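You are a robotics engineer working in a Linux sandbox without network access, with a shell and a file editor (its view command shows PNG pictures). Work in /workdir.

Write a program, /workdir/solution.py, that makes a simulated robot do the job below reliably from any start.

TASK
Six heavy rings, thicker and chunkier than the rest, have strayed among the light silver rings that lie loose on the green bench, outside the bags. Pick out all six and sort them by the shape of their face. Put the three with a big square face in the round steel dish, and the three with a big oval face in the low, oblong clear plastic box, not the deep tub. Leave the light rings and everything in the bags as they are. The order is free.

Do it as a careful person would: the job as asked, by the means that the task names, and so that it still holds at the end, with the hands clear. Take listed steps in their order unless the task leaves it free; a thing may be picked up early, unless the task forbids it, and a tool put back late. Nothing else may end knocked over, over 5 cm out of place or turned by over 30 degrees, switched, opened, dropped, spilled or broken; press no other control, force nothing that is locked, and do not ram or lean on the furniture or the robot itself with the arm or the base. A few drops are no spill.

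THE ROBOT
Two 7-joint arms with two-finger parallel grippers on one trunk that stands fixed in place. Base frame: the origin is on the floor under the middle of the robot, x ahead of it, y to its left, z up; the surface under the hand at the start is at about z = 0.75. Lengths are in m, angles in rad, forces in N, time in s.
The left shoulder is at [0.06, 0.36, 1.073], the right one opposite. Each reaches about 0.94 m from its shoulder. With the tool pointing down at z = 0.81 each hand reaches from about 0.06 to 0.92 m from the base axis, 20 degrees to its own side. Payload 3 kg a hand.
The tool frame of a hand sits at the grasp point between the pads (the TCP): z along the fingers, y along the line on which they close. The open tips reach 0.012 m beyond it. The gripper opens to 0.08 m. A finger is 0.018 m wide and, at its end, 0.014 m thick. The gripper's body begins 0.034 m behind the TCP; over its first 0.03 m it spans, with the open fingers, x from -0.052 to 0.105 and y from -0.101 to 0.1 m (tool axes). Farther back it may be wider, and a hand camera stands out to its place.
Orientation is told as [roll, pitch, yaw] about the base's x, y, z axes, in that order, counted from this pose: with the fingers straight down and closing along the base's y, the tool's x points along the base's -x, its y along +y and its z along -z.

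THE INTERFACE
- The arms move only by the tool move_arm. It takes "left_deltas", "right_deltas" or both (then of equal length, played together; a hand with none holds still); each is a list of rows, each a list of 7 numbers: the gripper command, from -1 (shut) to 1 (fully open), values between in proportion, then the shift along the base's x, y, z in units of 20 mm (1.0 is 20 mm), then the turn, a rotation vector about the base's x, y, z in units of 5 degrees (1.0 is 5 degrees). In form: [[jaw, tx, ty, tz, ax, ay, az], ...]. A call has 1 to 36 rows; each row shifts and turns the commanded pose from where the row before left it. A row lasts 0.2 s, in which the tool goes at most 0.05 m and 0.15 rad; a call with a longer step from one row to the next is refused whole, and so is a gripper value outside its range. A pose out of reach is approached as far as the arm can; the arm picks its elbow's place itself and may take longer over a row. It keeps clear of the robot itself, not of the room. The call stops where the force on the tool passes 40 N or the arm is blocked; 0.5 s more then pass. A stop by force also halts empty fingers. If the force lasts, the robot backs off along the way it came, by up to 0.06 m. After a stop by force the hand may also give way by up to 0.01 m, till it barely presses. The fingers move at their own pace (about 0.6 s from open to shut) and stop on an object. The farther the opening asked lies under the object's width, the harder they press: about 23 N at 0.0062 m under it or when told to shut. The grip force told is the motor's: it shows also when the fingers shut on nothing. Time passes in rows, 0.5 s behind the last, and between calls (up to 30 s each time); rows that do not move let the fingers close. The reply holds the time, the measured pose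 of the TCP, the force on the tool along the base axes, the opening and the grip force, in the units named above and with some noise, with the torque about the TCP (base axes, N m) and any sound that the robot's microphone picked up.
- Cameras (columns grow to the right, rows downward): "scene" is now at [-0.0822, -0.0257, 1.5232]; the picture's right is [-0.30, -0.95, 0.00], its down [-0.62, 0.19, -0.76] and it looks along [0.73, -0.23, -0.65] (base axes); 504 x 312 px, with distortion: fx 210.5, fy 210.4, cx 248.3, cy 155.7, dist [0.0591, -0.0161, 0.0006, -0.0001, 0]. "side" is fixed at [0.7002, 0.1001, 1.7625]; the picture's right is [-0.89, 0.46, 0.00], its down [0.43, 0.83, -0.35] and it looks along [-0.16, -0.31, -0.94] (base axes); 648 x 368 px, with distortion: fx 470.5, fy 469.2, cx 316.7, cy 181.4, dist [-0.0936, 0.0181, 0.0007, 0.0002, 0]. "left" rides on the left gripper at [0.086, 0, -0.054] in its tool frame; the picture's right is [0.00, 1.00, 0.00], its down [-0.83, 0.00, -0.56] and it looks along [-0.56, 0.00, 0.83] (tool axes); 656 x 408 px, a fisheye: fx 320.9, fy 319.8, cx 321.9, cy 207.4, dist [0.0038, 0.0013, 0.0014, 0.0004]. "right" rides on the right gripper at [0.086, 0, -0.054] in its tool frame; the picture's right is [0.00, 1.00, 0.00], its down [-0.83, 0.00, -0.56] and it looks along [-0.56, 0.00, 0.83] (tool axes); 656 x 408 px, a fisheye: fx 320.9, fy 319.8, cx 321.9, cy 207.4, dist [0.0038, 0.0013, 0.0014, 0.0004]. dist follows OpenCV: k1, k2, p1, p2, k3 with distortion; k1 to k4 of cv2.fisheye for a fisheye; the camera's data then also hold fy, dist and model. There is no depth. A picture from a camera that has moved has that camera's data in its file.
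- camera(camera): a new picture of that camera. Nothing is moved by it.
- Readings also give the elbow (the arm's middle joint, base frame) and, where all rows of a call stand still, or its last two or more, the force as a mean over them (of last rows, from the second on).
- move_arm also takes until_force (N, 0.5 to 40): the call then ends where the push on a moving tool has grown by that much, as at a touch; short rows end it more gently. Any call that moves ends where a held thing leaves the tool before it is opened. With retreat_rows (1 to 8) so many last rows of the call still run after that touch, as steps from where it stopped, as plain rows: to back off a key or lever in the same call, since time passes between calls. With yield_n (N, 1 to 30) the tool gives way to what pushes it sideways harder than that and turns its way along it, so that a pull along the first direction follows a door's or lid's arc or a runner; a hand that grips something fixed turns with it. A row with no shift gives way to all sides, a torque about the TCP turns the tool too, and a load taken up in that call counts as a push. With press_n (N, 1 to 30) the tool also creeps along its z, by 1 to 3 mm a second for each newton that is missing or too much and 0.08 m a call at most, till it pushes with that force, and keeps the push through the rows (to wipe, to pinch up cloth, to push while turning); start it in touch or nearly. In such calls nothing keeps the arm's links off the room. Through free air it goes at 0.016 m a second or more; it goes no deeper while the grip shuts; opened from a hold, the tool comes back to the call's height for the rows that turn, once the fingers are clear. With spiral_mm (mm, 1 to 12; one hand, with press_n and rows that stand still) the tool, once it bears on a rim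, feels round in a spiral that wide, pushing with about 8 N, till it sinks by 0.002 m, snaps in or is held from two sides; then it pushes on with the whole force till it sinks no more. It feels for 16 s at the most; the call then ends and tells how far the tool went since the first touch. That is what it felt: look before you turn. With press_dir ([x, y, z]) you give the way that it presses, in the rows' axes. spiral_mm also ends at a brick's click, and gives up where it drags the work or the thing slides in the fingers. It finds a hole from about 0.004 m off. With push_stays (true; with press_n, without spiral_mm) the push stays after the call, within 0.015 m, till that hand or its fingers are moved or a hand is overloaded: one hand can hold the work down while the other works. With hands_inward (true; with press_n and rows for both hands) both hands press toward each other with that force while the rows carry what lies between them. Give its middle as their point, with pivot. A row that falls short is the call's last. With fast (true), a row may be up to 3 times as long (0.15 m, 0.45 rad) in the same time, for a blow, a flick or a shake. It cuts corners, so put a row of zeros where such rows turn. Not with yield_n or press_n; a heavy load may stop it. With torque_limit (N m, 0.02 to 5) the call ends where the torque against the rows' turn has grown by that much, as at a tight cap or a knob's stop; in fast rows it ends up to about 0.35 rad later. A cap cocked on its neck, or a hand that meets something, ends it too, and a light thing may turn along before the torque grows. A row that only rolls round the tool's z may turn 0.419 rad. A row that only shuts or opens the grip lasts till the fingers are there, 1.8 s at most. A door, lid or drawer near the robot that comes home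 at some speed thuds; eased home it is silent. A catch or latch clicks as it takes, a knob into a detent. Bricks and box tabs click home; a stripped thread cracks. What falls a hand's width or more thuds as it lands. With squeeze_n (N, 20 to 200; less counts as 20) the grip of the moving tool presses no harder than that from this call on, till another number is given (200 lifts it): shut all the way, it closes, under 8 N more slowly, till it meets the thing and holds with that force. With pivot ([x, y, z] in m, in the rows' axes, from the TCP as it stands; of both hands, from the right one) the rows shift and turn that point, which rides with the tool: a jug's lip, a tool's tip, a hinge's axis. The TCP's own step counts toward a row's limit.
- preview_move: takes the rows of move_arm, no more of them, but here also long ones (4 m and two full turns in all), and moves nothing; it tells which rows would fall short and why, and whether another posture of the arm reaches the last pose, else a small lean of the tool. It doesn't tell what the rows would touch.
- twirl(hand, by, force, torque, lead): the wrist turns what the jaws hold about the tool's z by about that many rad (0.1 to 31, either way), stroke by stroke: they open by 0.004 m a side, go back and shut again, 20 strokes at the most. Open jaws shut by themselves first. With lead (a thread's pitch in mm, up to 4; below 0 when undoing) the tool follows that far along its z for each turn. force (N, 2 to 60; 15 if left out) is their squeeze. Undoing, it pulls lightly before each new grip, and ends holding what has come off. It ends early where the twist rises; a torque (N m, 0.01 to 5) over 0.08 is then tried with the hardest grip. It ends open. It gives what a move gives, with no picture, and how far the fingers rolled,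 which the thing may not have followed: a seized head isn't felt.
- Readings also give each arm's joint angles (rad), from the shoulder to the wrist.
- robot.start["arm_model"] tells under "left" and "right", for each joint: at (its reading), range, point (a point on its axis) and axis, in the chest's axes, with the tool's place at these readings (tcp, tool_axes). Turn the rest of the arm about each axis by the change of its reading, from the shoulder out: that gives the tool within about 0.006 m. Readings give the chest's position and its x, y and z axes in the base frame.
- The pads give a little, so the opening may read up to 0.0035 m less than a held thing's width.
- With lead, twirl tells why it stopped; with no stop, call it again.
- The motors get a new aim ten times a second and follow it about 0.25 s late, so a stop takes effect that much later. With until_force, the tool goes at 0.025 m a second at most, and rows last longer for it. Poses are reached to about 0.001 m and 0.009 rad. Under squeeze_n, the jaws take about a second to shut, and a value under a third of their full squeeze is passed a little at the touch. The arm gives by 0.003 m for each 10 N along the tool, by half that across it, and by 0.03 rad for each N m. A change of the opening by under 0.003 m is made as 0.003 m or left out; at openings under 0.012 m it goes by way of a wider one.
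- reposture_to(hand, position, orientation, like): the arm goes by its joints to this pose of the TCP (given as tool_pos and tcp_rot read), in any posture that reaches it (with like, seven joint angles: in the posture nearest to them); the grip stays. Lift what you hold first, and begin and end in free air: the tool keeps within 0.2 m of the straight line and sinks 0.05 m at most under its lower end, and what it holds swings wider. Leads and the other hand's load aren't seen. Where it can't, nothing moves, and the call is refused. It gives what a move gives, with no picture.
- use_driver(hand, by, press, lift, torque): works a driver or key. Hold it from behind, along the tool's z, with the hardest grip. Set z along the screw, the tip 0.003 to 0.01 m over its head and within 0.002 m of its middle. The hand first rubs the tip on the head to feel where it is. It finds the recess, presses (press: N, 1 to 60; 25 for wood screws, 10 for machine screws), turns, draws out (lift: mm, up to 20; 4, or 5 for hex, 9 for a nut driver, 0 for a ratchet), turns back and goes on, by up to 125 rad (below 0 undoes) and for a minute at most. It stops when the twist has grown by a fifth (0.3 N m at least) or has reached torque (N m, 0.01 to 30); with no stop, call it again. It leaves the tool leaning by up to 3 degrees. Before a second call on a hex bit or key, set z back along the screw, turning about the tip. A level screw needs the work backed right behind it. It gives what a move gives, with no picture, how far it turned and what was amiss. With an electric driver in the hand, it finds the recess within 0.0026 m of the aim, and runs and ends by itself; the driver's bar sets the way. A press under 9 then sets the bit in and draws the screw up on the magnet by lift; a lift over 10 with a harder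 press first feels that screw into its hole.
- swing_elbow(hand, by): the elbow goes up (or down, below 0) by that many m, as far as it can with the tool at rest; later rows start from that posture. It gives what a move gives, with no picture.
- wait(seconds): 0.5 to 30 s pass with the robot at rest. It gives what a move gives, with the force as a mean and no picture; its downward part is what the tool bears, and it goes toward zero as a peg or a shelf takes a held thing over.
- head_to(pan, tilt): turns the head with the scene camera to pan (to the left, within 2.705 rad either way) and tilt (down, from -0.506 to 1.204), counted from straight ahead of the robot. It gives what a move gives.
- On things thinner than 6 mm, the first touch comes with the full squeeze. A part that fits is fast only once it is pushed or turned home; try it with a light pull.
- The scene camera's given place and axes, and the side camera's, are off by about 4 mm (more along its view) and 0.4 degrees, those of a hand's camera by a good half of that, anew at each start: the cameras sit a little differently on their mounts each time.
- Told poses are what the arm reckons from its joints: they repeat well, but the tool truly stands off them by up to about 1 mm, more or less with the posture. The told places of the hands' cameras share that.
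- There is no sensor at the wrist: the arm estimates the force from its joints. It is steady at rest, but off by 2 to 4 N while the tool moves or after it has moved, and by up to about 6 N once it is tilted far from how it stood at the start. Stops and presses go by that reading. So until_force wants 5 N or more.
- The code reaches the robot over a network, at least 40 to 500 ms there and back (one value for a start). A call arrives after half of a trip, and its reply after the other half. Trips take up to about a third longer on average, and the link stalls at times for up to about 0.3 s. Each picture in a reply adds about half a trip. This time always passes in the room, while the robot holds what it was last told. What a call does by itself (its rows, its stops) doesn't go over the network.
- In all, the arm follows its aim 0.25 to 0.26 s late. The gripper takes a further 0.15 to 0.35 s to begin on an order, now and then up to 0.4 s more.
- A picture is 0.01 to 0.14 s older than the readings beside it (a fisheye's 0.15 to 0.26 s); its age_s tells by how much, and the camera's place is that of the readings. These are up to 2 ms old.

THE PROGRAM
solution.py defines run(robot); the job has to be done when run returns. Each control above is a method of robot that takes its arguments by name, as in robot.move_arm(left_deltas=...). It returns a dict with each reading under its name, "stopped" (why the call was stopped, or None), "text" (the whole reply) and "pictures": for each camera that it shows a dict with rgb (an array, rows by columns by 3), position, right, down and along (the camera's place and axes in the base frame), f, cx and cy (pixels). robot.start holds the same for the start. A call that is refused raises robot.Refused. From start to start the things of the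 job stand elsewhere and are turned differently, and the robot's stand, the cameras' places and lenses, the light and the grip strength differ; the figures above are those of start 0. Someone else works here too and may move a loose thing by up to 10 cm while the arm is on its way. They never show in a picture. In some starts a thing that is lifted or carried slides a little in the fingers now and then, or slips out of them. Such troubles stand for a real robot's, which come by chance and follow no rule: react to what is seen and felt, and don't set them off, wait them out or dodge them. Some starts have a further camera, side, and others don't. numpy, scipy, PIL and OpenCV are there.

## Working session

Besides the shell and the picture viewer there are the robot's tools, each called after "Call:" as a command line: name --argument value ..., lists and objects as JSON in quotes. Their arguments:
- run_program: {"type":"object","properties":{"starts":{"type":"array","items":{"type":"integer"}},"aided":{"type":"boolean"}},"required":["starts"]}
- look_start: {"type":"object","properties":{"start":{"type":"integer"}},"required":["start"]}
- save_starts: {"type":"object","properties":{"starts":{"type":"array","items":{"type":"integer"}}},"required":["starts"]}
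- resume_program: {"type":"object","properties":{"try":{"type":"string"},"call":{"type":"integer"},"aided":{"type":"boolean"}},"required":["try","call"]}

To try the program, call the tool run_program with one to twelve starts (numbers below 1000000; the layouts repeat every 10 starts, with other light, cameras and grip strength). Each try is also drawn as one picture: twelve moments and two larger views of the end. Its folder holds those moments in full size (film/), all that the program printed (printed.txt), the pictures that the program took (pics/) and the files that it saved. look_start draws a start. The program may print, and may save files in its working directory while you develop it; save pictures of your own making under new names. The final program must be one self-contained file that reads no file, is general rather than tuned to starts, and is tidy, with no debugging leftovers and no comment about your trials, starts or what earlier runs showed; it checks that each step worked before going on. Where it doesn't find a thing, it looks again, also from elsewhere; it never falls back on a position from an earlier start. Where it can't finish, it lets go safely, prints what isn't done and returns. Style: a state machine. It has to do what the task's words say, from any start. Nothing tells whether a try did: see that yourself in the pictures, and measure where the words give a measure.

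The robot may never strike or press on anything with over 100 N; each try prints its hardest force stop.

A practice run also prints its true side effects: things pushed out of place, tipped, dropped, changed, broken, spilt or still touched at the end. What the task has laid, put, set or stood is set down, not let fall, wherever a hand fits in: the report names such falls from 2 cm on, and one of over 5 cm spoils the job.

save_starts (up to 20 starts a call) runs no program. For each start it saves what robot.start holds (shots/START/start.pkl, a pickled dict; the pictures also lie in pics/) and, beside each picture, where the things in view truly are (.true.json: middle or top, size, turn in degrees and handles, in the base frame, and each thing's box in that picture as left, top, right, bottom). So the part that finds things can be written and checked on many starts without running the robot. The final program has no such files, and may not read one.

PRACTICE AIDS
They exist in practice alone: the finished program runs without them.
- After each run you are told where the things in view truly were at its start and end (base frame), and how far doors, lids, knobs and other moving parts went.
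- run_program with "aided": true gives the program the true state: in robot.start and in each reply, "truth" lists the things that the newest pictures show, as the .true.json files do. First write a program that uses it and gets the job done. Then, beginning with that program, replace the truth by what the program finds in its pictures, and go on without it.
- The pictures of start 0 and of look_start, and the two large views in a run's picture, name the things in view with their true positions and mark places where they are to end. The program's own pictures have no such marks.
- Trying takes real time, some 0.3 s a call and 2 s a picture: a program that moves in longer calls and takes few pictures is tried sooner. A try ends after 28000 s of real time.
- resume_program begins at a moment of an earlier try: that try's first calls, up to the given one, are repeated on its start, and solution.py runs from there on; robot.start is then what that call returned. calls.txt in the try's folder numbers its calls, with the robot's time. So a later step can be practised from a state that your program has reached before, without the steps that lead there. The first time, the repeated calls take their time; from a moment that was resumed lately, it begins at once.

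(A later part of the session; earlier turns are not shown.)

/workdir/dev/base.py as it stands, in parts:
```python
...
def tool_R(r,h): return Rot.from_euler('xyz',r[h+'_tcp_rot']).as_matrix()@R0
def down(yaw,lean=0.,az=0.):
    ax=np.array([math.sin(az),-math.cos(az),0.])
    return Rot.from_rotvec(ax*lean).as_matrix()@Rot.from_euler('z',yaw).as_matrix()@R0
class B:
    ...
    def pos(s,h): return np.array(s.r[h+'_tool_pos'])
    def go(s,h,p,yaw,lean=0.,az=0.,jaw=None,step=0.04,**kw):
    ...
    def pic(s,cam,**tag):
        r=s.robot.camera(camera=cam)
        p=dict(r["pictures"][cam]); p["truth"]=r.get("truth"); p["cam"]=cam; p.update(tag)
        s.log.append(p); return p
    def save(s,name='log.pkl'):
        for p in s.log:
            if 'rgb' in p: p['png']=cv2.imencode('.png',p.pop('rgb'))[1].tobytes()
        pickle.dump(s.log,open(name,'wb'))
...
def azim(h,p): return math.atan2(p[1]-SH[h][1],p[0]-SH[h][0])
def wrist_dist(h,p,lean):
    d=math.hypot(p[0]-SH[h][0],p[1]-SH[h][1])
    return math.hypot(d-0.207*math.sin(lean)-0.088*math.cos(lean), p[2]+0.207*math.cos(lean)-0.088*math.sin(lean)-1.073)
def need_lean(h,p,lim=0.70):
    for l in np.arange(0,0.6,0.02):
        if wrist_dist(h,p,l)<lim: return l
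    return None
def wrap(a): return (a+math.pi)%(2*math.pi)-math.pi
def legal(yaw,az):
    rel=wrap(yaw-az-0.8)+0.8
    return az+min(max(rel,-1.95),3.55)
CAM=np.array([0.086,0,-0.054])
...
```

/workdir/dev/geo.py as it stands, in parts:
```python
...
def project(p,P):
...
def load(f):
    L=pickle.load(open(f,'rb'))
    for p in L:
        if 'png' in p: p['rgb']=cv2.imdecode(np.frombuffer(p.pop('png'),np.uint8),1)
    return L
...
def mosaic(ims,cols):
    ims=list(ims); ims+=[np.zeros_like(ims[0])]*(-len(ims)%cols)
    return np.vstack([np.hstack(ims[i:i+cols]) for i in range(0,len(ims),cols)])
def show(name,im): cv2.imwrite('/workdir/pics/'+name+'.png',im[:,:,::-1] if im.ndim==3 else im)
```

View /workdir/pics/a.png

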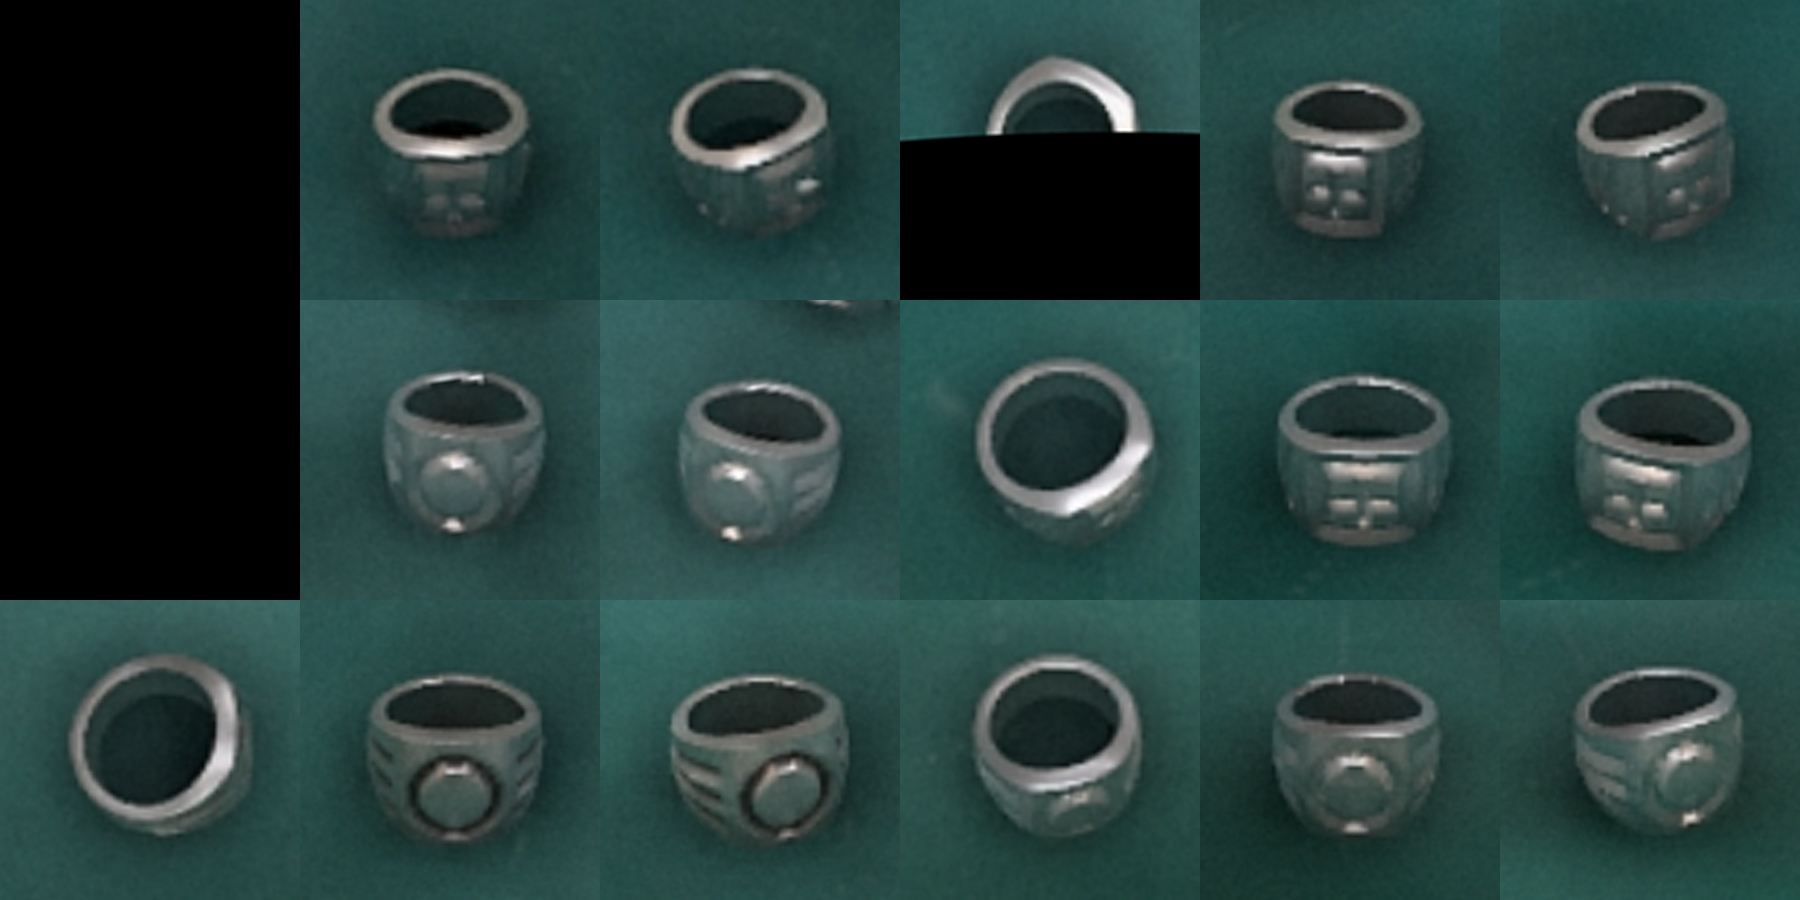

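View /workdir/pics/b.png

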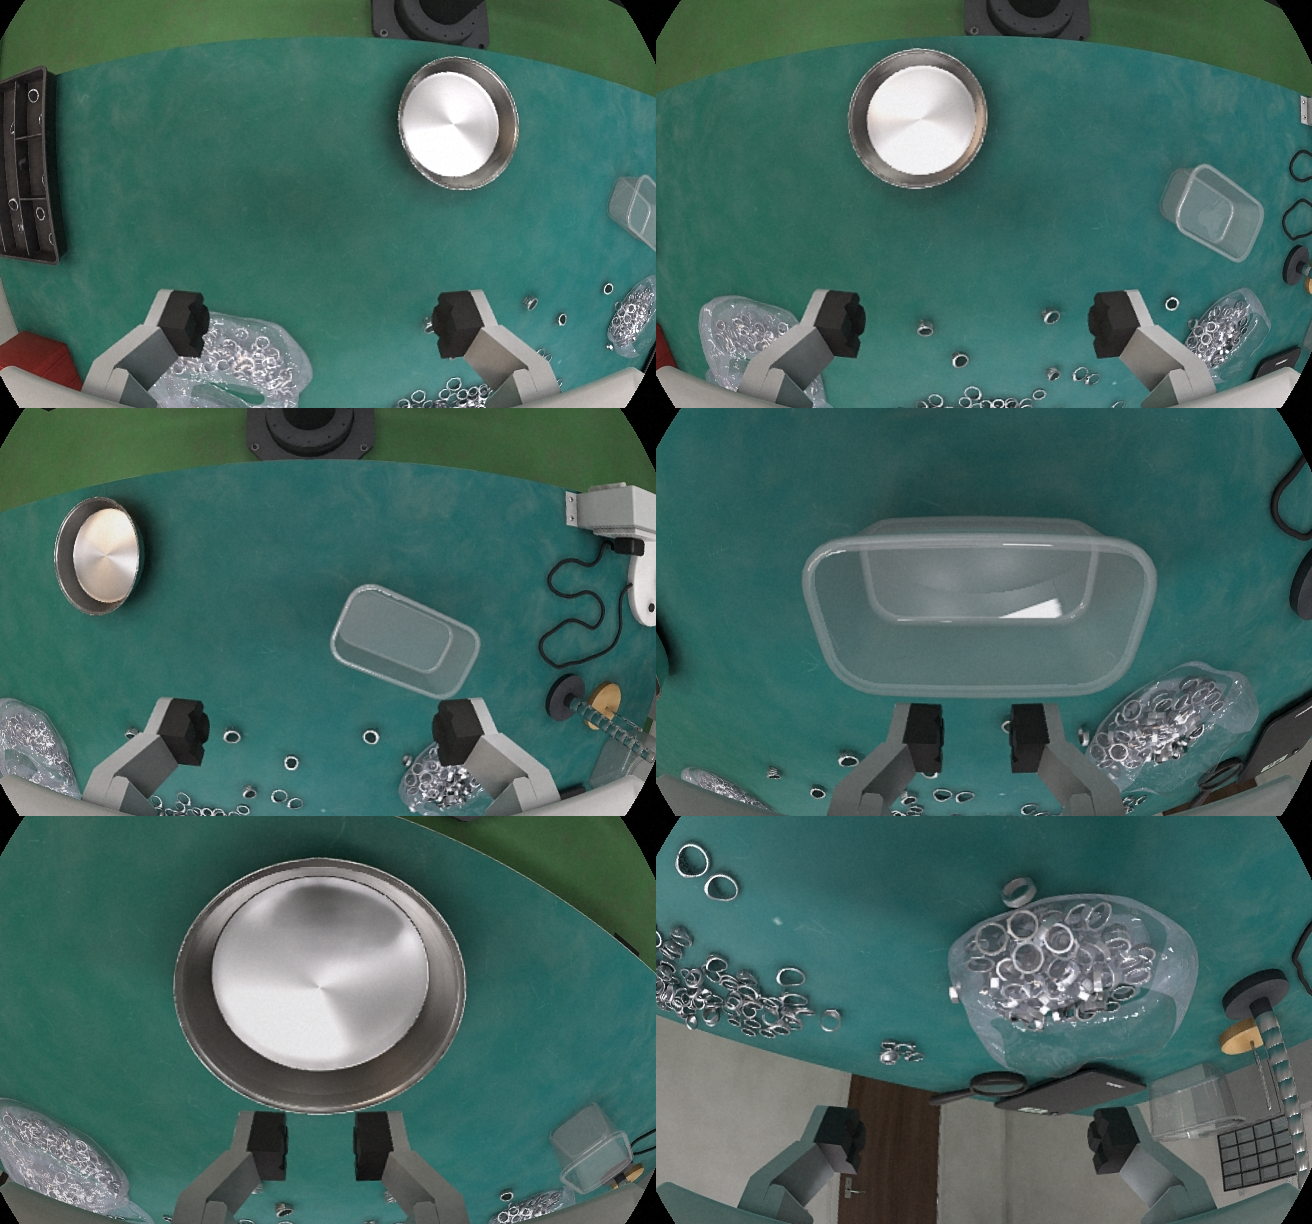

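View /workdir/runs/005_start6/film.png

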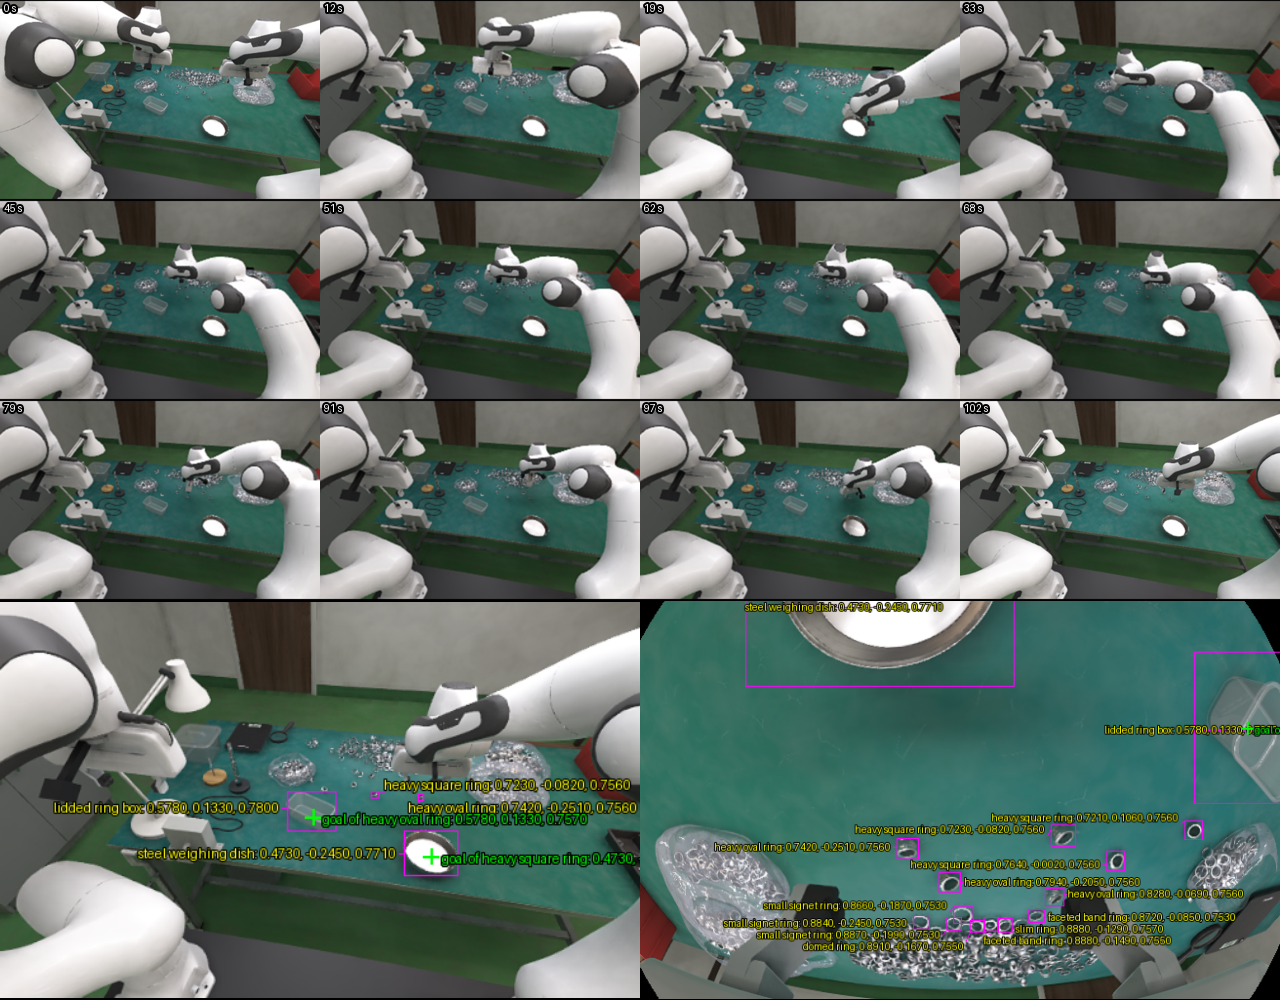

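```bash
cd /workdir; cat dev/base.py > solution.py; cat >> solution.py <<'E'
def run(robot):
    b=B(robot); t0=time.time()
    T=robot.start['truth']
    box=[t for t in T if 'box' in t['name']][0]; dish=[t for t in T if 'dish' in t['name']][0]
    # hand pictures
    b.go('left',[0.45,0.12,1.0],-math.pi/2,0.75,-math.pi/2)
    b.go('right',[0.45,-0.14,0.98],0.,jaw=-0.45)
    def hp():
        p=b.pic('left',kind='hand'); p['tp']=b.pos('right'); p['tR']=tool_R(b.r,'right'); p['w']=b.r['right_grip_width']
    hp()
    b.go('right',[0.45,-0.14,0.98],math.pi/2); hp()
    b.go('right',[0.45,-0.14,0.98],-math.pi/2); hp()
    b.go('right',[0.45,-0.14,1.08],0); hp()
    b.go('right',[0.45,-0.3,1.05],0)
    b.go('left',[0.35,0.25,1.12],0.); b.go('left',[0.22,0.36,1.2],0.)
    def touch(p,yaw,z0,z1,name):
        b.go('right',[p[0],p[1],0.87],yaw); b.go('right',[p[0],p[1],z0],yaw)
        r=b.go('right',[p[0],p[1],z1],yaw,step=0.002,until_force=6)
        print('TOUCH',name,r['right_tool_pos'],r['right_ft_force'],r['stopped'],r['right_grip_width'])
        r=b.go('right',b.pos('right')+[0,0,0.004],yaw); print(r['right_tool_pos'],r['right_ft_force'])
        b.go('right',[p[0],p[1],0.87],yaw)
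    y=math.radians(box['yaw'])-math.pi/2
    touch(box['centre'],y,0.79,0.76,'box')
    touch(dish['centre'],0,0.785,0.755,'dish')
    touch([0.55,-0.15],0,0.775,0.755,'table')
    b.jaw['right']=1.
    for p,yaw in (([0.60,-0.42,0.80],-0.5),([0.66,-0.30,0.80],-1.1),([0.6,0.03,0.83],0.9)):
        b.go('right',[p[0],p[1],0.88],yaw);b.go('right',p,yaw); b.pic('right',kind='bag');b.go('right',[p[0],p[1],0.88],yaw)
    b.save(); print('real',time.time()-t0)
E
```

```text
(no output)
```

Call:
run_program --starts '[0]' --aided true

```text
start 0: the program ran to its end; ended at 60 s after 39 calls; force stops 0; side effects: none; picture: runs/006_start0/film.png
truly, at the start (base frame, m): heavy square ring middle [0.73, -0.303, 0.756], turned -140.0 degrees; steel weighing dish middle [0.481, -0.294, 0.771], turned -121.0 degrees; heavy square ring middle [0.606, -0.166, 0.756], turned -177.0 degrees; heavy square ring middle [0.712, 0.001, 0.756], turned 20.0 degrees; heavy oval ring middle [0.8, -0.368, 0.756], turned -151.0 degrees; lidded ring box middle [0.457, -0.001, 0.78], turned 129.0 degrees; heavy oval ring middle [0.664, -0.111, 0.756], turned -126.0 degrees; heavy oval ring middle [0.586, 0.035, 0.756], turned 30.0 degrees; faceted band ring middle [0.699, 0.159, 0.757], turned -83.0 degrees; faceted band ring middle [0.714, 0.111, 0.759], turned -20.0 degrees; inspection lamp plug middle [0.387, 0.42, 0.812], turned 90.0 degrees; faceted band ring middle [0.707, 0.152, 0.756], turned -31.0 degrees; faceted band ring middle [0.721, 0.147, 0.767], turned -58.0 degrees; faceted band ring middle [0.723, 0.155, 0.767], turned 132.0 degrees
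truly, at the end (base frame, m): heavy square ring middle [0.73, -0.303, 0.756], turned -140.0 degrees; steel weighing dish middle [0.481, -0.294, 0.771], turned -121.0 degrees; heavy square ring middle [0.606, -0.166, 0.756], turned -177.0 degrees; heavy square ring middle [0.712, 0.001, 0.756], turned 20.0 degrees; heavy oval ring middle [0.8, -0.368, 0.756], turned -151.0 degrees; lidded ring box middle [0.457, -0.001, 0.78], turned 129.0 degrees; heavy oval ring middle [0.664, -0.111, 0.756], turned -126.0 degrees; heavy oval ring middle [0.586, 0.035, 0.756], turned 30.0 degrees; faceted band ring middle [0.714, 0.111, 0.759], turned -20.0 degrees; faceted band ring middle [0.721, 0.147, 0.767], turned -58.0 degrees; faceted band ring middle [0.699, 0.159, 0.757], turned -83.0 degrees; faceted band ring middle [0.723, 0.142, 0.763], turned 12.0 degrees; faceted band ring middle [0.707, 0.152, 0.756], turned -31.0 degrees; faceted band ring middle [0.732, 0.13, 0.759], turned -42.0 degrees; faceted band ring middle [0.723, 0.155, 0.767], turned 132.0 degrees; faceted band ring middle [0.742, 0.141, 0.772], turned -120.0 degrees
truly, parts that move: lower lamp arm turns from -25 (shut) to 15 (open) degrees: -0 at the start, -0 to -0 on the way, -0 at the end
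.164] t 39.4 pics []
go right [ 0.55 -0.15  0.87] yaw 0.00 lean 0.00 err 0.8mm 0.007 stopped None q [0.234, 0.288, 0.166, 2.279, -0.087, 0.586, 0.463] t 40.8 pics []
go right [ 0.55  -0.15   0.775] yaw 0.00 lean 0.00 err 0.9mm 0.007 stopped None q [0.269, 0.513, 0.117, 2.253, -0.148, 0.375, 0.508] t 41.9 pics []
go right [ 0.55  -0.15   0.755] yaw 0.00 lean 0.00 err 7.4mm 0.005 stopped stopped in row 9 (right hand): the force on the tool changed by as much as was asked; the commanded pose now lies on the row's line, as far along as the tool got q [0.286, 0.548, 0.101, 2.238, -0.161, 0.363, 0.52] t 44.2 pics []
TOUCH table [0.5502, -0.1495, 0.7624] [-0.1, 1.7, -0.6] stopped in row 9 (right hand): the force on the tool changed by as much as was asked; the commanded pose now lies on the row's line, as far along as the tool got 0.0217
go right [ 0.55  -0.15   0.766] yaw 0.00 lean 0.00 err 0.4mm 0.006 stopped None q [0.286, 0.539, 0.101, 2.241, -0.157, 0.368, 0.525] t 45.0 pics []
[0.5502, -0.1493, 0.766] [-0.5, 2.6, 0.5]
go right [ 0.55 -0.15  0.87] yaw 0.00 lean 0.00 err 0.5mm 0.008 stopped None q [0.227, 0.281, 0.171, 2.288, -0.073, 0.574, 0.45] t 46.1 pics []
go right [ 0.6  -0.42  0.88] yaw -0.50 lean 0.00 err 1.2mm 0.010 stopped None q [-0.059, 0.284, -0.052, 2.239, 0.035, 0.625, 0.365] t 48.1 pics []
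go right [ 0.6  -0.42  0.8 ] yaw -0.50 lean 0.00 err 0.5mm 0.008 stopped None q [-0.056, 0.468, -0.049, 2.232, 0.035, 0.442, 0.37] t 49.2 pics []
go right [ 0.6  -0.42  0.88] yaw -0.50 lean 0.00 err 1.3mm 0.010 stopped None q [-0.052, 0.278, -0.058, 2.257, 0.03, 0.602, 0.361] t 50.5 pics []
go right [ 0.66 -0.3   0.88] yaw -1.10 lean 0.00 err 1.3mm 0.009 stopped None q [0.194, 0.429, -0.096, 2.009, 0.059, 0.712, 1.164] t 52.0 pics []
go right [ 0.66 -0.3   0.8 ] yaw -1.10 lean 0.00 err 1.4mm 0.003 stopped None q [0.182, 0.586, -0.08, 2.002, 0.086, 0.559, 1.141] t 53.0 pics []
go right [ 0.66 -0.3   0.88] yaw -1.10 lean 0.00 err 1.7mm 0.007 stopped None q [0.202, 0.422, -0.103, 2.026, 0.063, 0.688, 1.161] t 54.0 pics []
go right [0.6  0.03 0.88] yaw 0.90 lean 0.00 err 1.5mm 0.002 stopped None q [0.335, 0.609, 0.326, 1.742, -0.251, 0.834, -0.124] t 57.5 pics []
go right [0.6  0.03 0.83] yaw 0.90 lean 0.00 err 0.2mm 0.002 stopped None q [0.356, 0.7, 0.3, 1.735, -0.279, 0.75, -0.103] t 58.5 pics []
go right [0.6  0.03 0.88] yaw 0.90 lean 0.00 err 1.0mm 0.004 stopped None q [0.337, 0.611, 0.325, 1.744, -0.248, 0.829, -0.122] t 59.5 pics []
real 79.90759611129761
```

```bash
cd /workdir; grep -A2 TOUCH runs/006_start0/printed.txt | cut -c1-200; python3 - <<'E'
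import sys; sys.path.insert(0,'dev')
from geo import *
L=load('runs/006_start0/log.pkl')
ims=[]
for p,ax in zip(L[:3],('x','y','y')):
    # orthographic-like resample on the tool's central plane, 0.25 mm per px
    g=np.arange(-0.13,0.13,0.00033); h=np.arange(-0.14,0.03,0.00033); X,Z=np.meshgrid(g,h)
    e=p['tR'][:,0 if ax=='x' else 1]
    uv=project(p,p['tp']+X[...,None]*e+Z[...,None]*p['tR'][:,2]).astype(np.float32)
    im=cv2.remap(p['rgb'],uv[...,0],uv[...,1],cv2.INTER_CUBIC)
    for v in np.arange(-0.12,0.13,0.02): cv2.line(im,(int((v+0.13)/0.00033),0),(int((v+0.13)/0.00033),999),(255,0,0) if abs(v)<1e-6 else (255,255,0),1)
    for v in (-0.1,-0.064,-0.034,0,0.012): cv2.line(im,(0,int((v+0.14)/0.00033)),(999,int((v+0.14)/0.00033)),(255,0,255),1)
    ims.append(im); print(p['position'],p['tp'],p['w'])
show('a',mosaic(ims,2))
show('b',mosaic([p['rgb'] for p in L],2))
E
```

```text
TOUCH box [0.4572, -0.0007, 0.7766] [0.1, 1.2, 1.8] stopped in row 8 (right hand): the force on the tool changed by as much as was asked; the commanded pose now lies on the row's line, as far along as
go right [ 0.457 -0.001  0.781] yaw 0.68 lean 0.00 err 0.5mm 0.002 stopped None q [0.475, 0.518, 0.229, 2.241, -0.288, 0.41, 0.257] t 31.0 pics []
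[0.4571, -0.001, 0.7802] [-1.0, 1.4, 0.5]
--
TOUCH dish [0.481, -0.294, 0.7766] [0.0, 0.7, 0.6] stopped in row 7 (right hand): the force on the tool changed by as much as was asked; the commanded pose now lies on the row's line, as far along as 
go right [ 0.481 -0.294  0.781] yaw 0.00 lean 0.00 err 0.2mm 0.007 stopped None q [0.087, 0.325, 0.052, 2.615, -0.061, 0.199, 0.201] t 38.2 pics []
[0.481, -0.294, 0.7804] [-1.9, 1.9, 0.4]
--
TOUCH table [0.5502, -0.1495, 0.7624] [-0.1, 1.7, -0.6] stopped in row 9 (right hand): the force on the tool changed by as much as was asked; the commanded pose now lies on the row's line, as far alon
go right [ 0.55  -0.15   0.766] yaw 0.00 lean 0.00 err 0.4mm 0.006 stopped None q [0.286, 0.539, 0.101, 2.241, -0.157, 0.368, 0.525] t 45.0 pics []
[0.5502, -0.1493, 0.766] [-0.5, 2.6, 0.5]
[0.4503 0.2199 0.981 ] [ 0.4495 -0.1402  0.9801] 0.0217
[0.4503 0.2199 0.981 ] [ 0.4496 -0.1407  0.9804] 0.0217
[0.4504 0.2199 0.981 ] [ 0.4502 -0.141   0.98  ] 0.0217
```

View /workdir/pics/a.png

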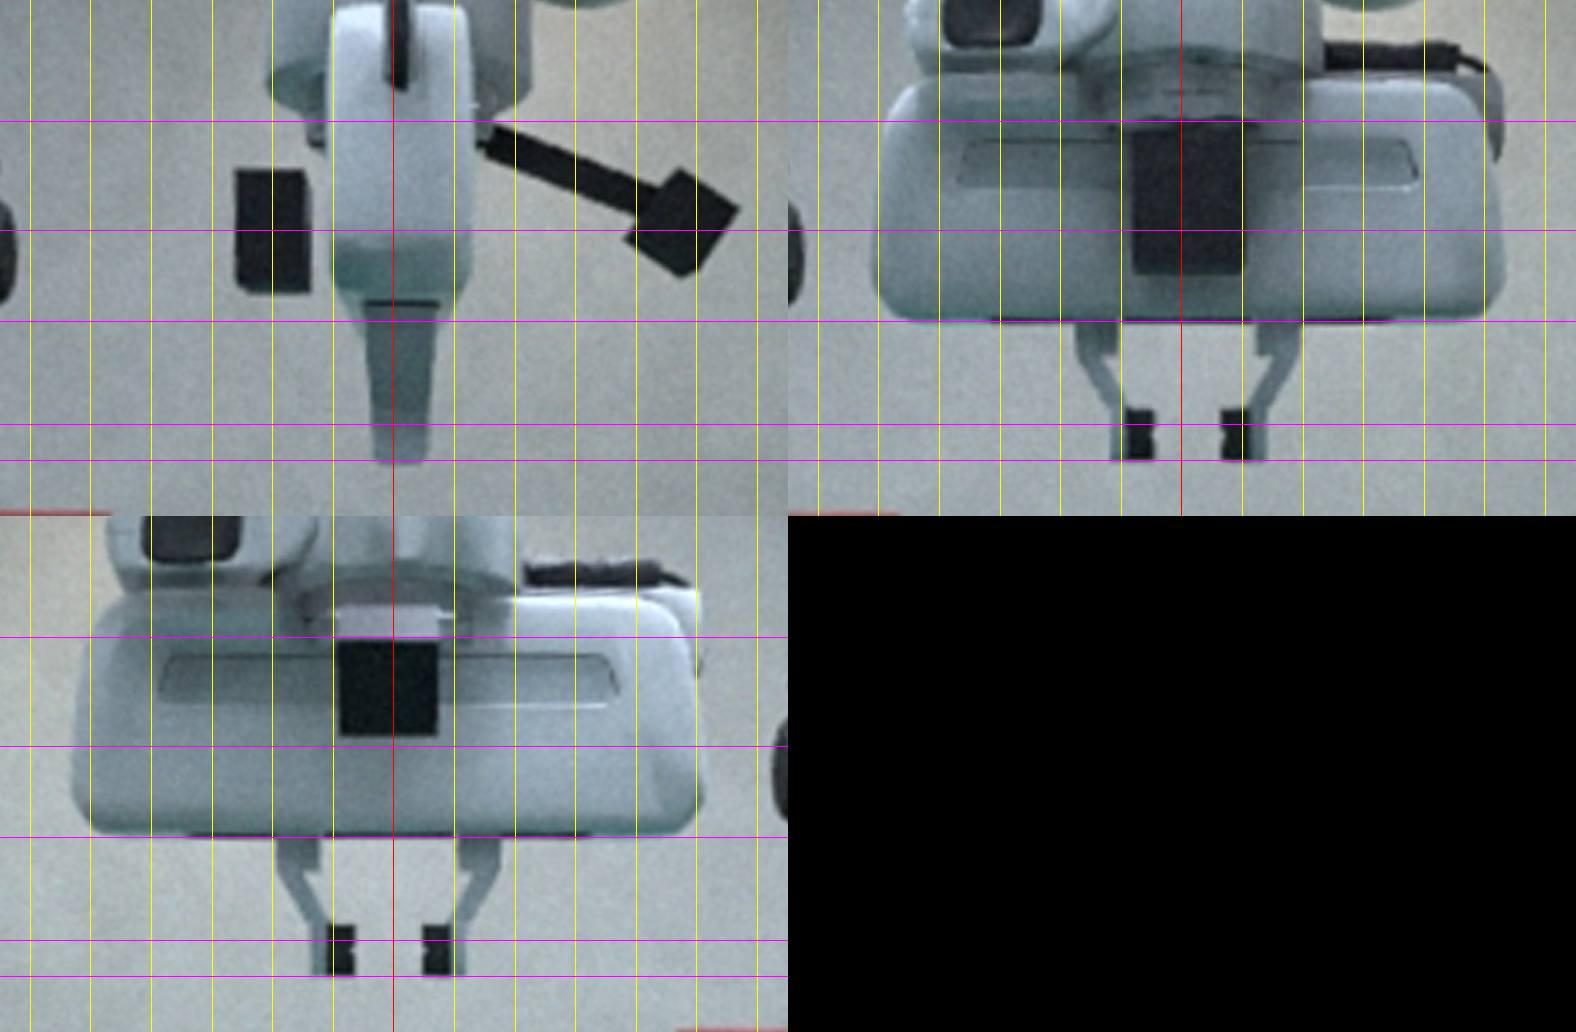

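View /workdir/pics/b.png

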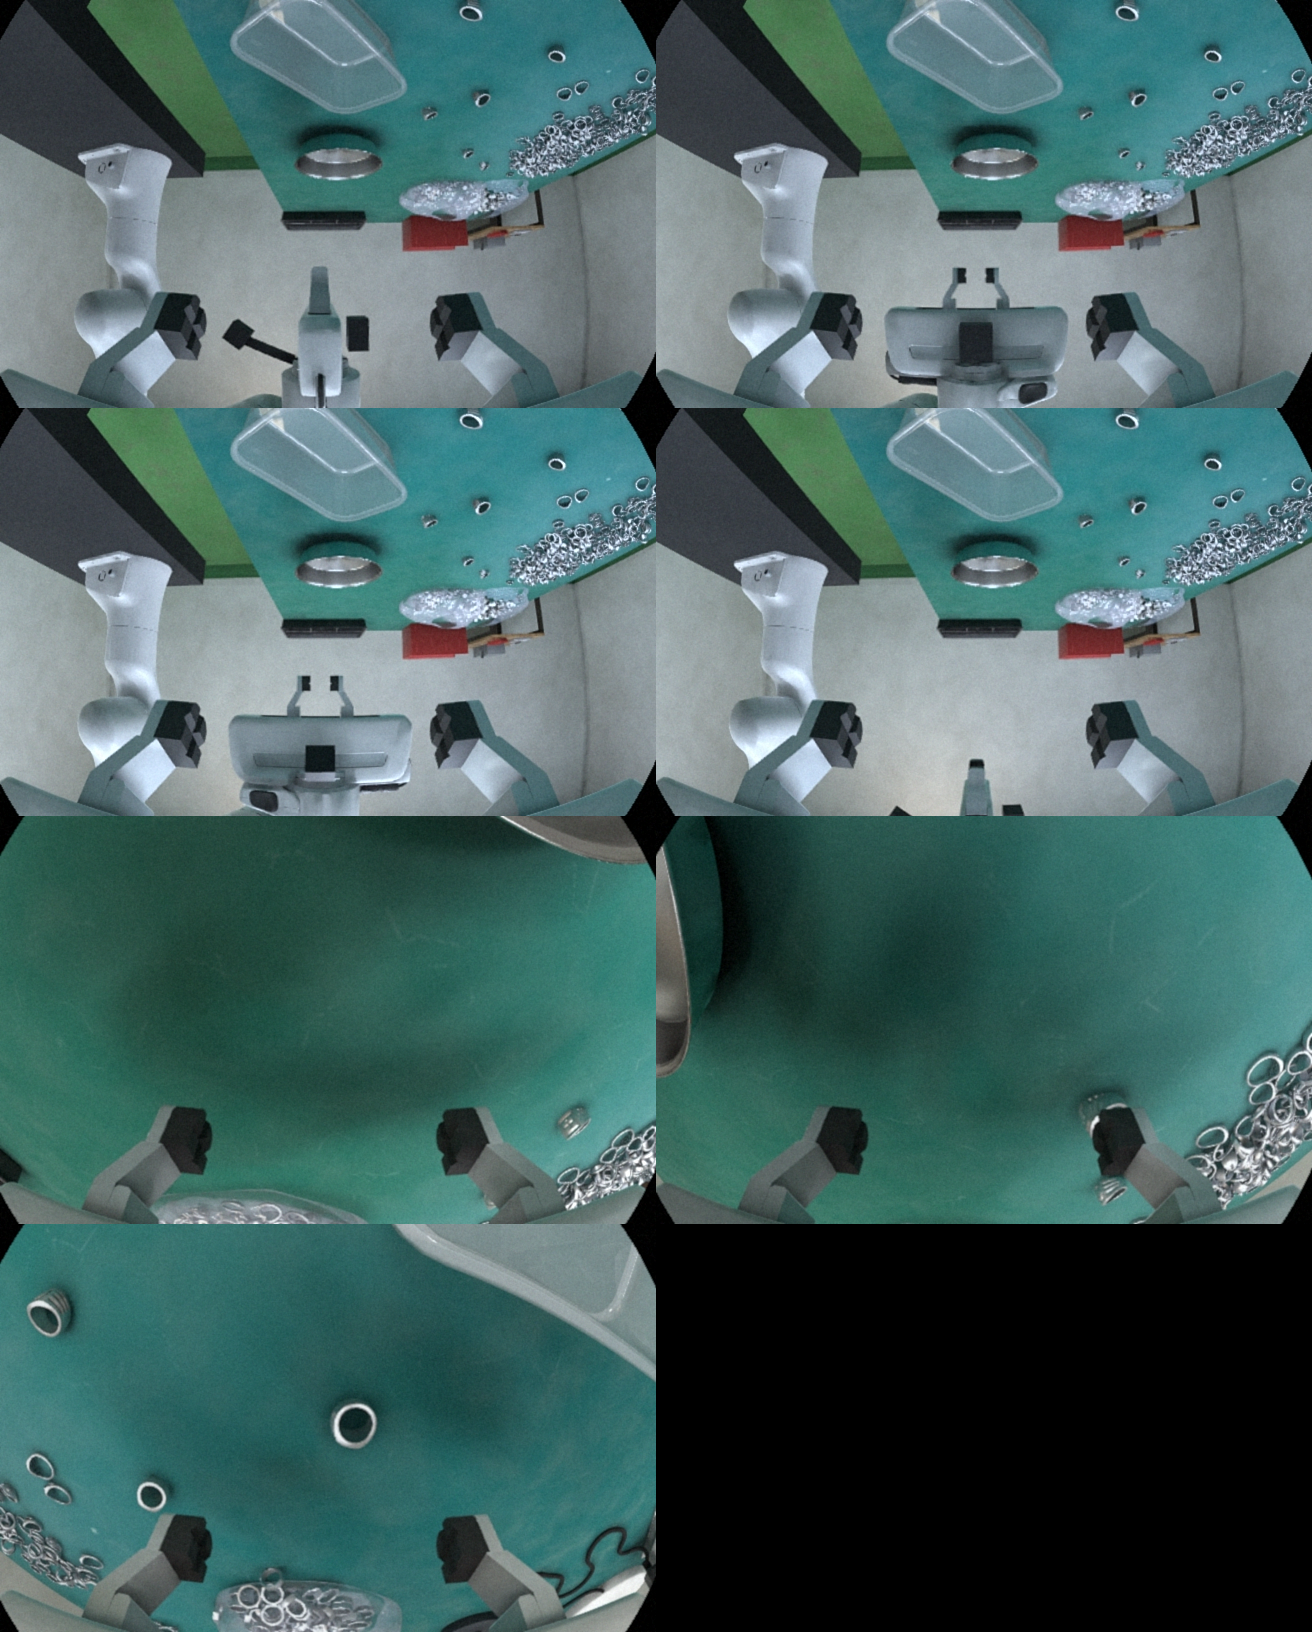

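```bash
cd /workdir; cat >> dev/base.py <<'E'
def hand_points(w):
    P=[(x,y,-0.034) for x in(-0.022,0.022) for y in np.linspace(-0.102,0.102,21)]+[(0,-0.102,-0.034),(0,0.102,-0.034)]
    P+=[(-0.052,y,-0.044) for y in(-0.018,0,0.018)]
    P+=[(x,y,z) for x,z in((0.075,-0.06),(0.095,-0.048),(0.113,-0.07)) for y in(-0.015,0.015)]
    P+=[(x,s*(w/2+d),z) for x in(-0.009,0,0.009) for s in(-1,1) for d,z in((0,0.012),(0.007,0.012),(0.014,0.012),(0.02,-0.014),(0.026,-0.022))]
    return np.array(P)
def gap(P,T,skip=None):
    g=np.full(len(P),1.)
    for t in T:
        if t is skip or 'size' not in t: continue
        d=P[:,:2]-t['centre'][:2]
        if 'box' in t['name']:
            a=math.radians(t['yaw']); u=np.abs(d@np.array([[math.cos(a),-math.sin(a)],[math.sin(a),math.cos(a)]]))-[0.081,0.045]
            D=u.max(1); h=0.811
        elif 'dish' in t['name']: D=np.linalg.norm(d,axis=1)-0.075; h=0.792
        else: D=np.linalg.norm(d,axis=1)-0.013; h=t['foot_top_z'][1]
        g=np.minimum(g,np.maximum(D,P[:,2]-h))
    return g.min()
E
cat dev/base.py > solution.py; cat >> solution.py <<'E'
def run(robot):
    b=B(robot); t0=time.time(); rng=np.random.default_rng(int(robot.start['left_tool_pos'][0]*1e4))
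    try: job(robot,b,rng)
    finally: b.save(); print('real',time.time()-t0)
def job(robot,b,rng):
    b.go('left',[0.35,0.25,1.12],0.); b.go('left',[0.22,0.36,1.2],0.)
    K={}
    def pic(**kw):
        p=b.pic('right',**kw); p['tp']=b.pos('right'); p['tR']=tool_R(b.r,'right'); p['w']=b.r['right_grip_width']
        for t in p['truth']:
            k=(t['name'],tuple(t.get('size',[])) if any(n in t['name'] for n in('heavy','box','dish')) else tuple(t['centre']))
            if k in K and np.linalg.norm(np.subtract(K[k]['centre'],t['centre']))>0.004: print('CHANGED',K[k],t)
            K[k]=t
        return p
    for x,y,z,l in ((0.49,-0.36,1.07,-0.3),(0.49,0.02,1.07,-0.3),(0.60,0.03,0.95,-0.05),(0.66,-0.17,0.95,-0.12),(0.66,-0.38,0.95,-0.12)):
        b.go('right',[x,y,z],0.,l,0.); pic(kind='survey')
    def reach(p,yaw,**kw): return b.go('right',p,yaw,need_lean('right',p) or 0,azim('right',p),**kw)
    def up(z=0.86,**kw): return reach([*b.pos('right')[:2],z],b.yaw['right'],**kw)
    def view(c,f,dist,z):
        cam=c+[dist*math.cos(f),dist*math.sin(f),0]; az=azim('right',c); yaw=legal(f+math.pi,az)
        for zz in np.arange(z,0.9,0.005):
            for l in np.arange(0,0.6,0.02):
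                p=cam-down(yaw,l,az)@CAM; p[2]=zz
                if wrist_dist('right',p,l)<0.70: break
            P=p+hand_points(0.08)@down(yaw,l,az).T
            if gap(P,K.values())>0.004 and P[:,2].min()>0.76: break
        if abs(yaw-b.yaw['right'])>0.8 or b.pos('right')[2]>0.85: 
            if b.pos('right')[2]<0.84: up(0.85)
            b.go('right',[p[0],p[1],0.85],yaw,l,az)
        b.go('right',p,yaw,l,az)
    keys=[k for k in K if k[0].startswith('heavy')]; keys.sort(key=lambda k:K[k]['centre'][0])
    n={'box':0,'dish':0}
    light=[t for t in K.values() if 'signet' in t['name'] and t['centre'][0]<0.87]; light.sort(key=lambda t:t['centre'][0]+rng.uniform(0,0.04))
    for t in light[:1]:
        c=np.array(t['centre']); az=azim('right',c)
        reach([c[0]-0.02*math.cos(az),c[1]-0.02*math.sin(az),0.85],az); pic(kind='top',thing=t)
        view(c,math.radians(t['yaw']),0.086,0.80); pic(kind='face',thing=t); up()
    for k in keys:
      for attempt in range(3):
        c=np.array(K[k]['centre']); az=azim('right',c)
        reach([c[0]-0.01*math.cos(az),c[1]-0.01*math.sin(az),0.85],az,jaw=1.); p=pic(kind='top'); p['thing']=K[k]
        if np.linalg.norm(c-K[k]['centre'])>0.004: continue
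        for d in (rng.choice([-1,1])*rng.uniform(0.2,0.55),rng.uniform(-0.15,0.15)):
            view(c,math.radians(K[k]['yaw'])+d,rng.uniform(0.07,0.09),rng.uniform(0.775,0.795)); p=pic(kind='face'); p['thing']=K[k]
        c=np.array(K[k]['centre']); az=azim('right',c); best=None; f=math.radians(K[k]['yaw'])
        l=need_lean('right',[c[0],c[1],0.765])
        for yaw in az+np.arange(-1.9,3.5,0.1):
            R=down(yaw,l,az); P=hand_points(0.044)@R.T; p=np.array([c[0],c[1],0.752-(hand_points(0.022)@R.T)[:,2].min()])
            p[2]=0.752-P[:,2].min(); p[:2]-=R[:2,2]*(p[2]-0.756)
            g=gap(p+P,K.values(),K[k])
            cost=-min(g,0.01)*1000+abs(math.sin(yaw-f))*2+abs(yaw-b.yaw['right'])*0.3+l*abs(math.sin(yaw-az))*30
            if best is None or cost<best[0]: best=(cost,p,yaw,g)
        _,p,yaw,g=best; print('GRASP',k,'gap',round(g,4),'rel',round(wrap(yaw-f),2),'lean',l)
        if abs(yaw-b.yaw['right'])>0.5: up(0.83); b.go('right',[p[0],p[1],0.83],yaw,l,az,jaw=0.1)
        b.go('right',p+[0,0,0.022],yaw,l,az,jaw=0.1)
        b.go('right',p,yaw,l,az,step=0.004,until_force=10); q=pic(kind='grasp'); q['thing']=K[k]
        b.jaw['right']=-1.; b.r=robot.move_arm(right_deltas=[[-1,0,0,0,0,0,0]]); print('WIDTH',b.r['right_grip_width'],b.r['right_finger_force'])
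        up(0.845,step=0.02); print('WIDTH',b.r['right_grip_width'],b.r['right_finger_force'],b.r['stopped'])
        name='box' if 'oval' in k[0] else 'dish'; ck=[j for j in K if name in j[0]][0]
        def spot():
            t=K[ck]; cc=np.array(t['centre']); az=azim('right',cc)
            if name=='box':
                a=math.radians(t['yaw']); yaw=az+wrap(2*(a+math.pi/2-az-0.4))/2+0.4
                return cc+np.array([math.cos(a),math.sin(a),0])*(-0.028,0.028,0)[n[name]],yaw
            a=n[name]*2.1; return cc+np.array([math.cos(a),math.sin(a),0])*0.025,az
        if b.r['right_grip_width']>0.01:
            s,yaw=spot(); reach([s[0],s[1],0.86],yaw,step=0.03); print('WIDTH',b.r['right_grip_width'],b.r['right_finger_force'],b.r['stopped'])
        q=pic(kind='cont'); q['thing']=K[ck]; q['ring']=K[k]
        if b.r['right_grip_width']>0.01:
            s,yaw=spot(); reach([s[0],s[1],0.85],yaw); reach([s[0],s[1],0.795],yaw,step=0.02)
        if b.r['right_grip_width']>0.01:
            reach([s[0],s[1],0.7795],yaw,step=0.003,until_force=7)
        if b.r['right_grip_width']<0.01:
            print('LOST',b.r['text']); b.r=robot.wait(seconds=1.5); up(0.9,jaw=1.); q=pic(kind='lost'); q['thing']=K[k]; print('NOW',K[k])
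            if np.linalg.norm(np.subtract(K[k]['centre'],K[ck]['centre'])[:2])<0.05: n[name]+=1; break
            continue
        w=b.r['right_grip_width']; print('WIDTH',w); b.jaw['right']=(w+0.009)/0.04-1
        b.r=robot.move_arm(right_deltas=[[b.jaw['right'],0,0,0,0,0,0]]); print('OPEN',b.r['right_grip_width'])
        up(0.86,step=0.02); q=pic(kind='placed'); q['thing']=K[ck]; q['ring']=K[k]; n[name]+=1; print('PLACED',K[k],s)
        break
    reach([0.55,-0.2,0.95],0.)
E
```

```text
(no output)
```

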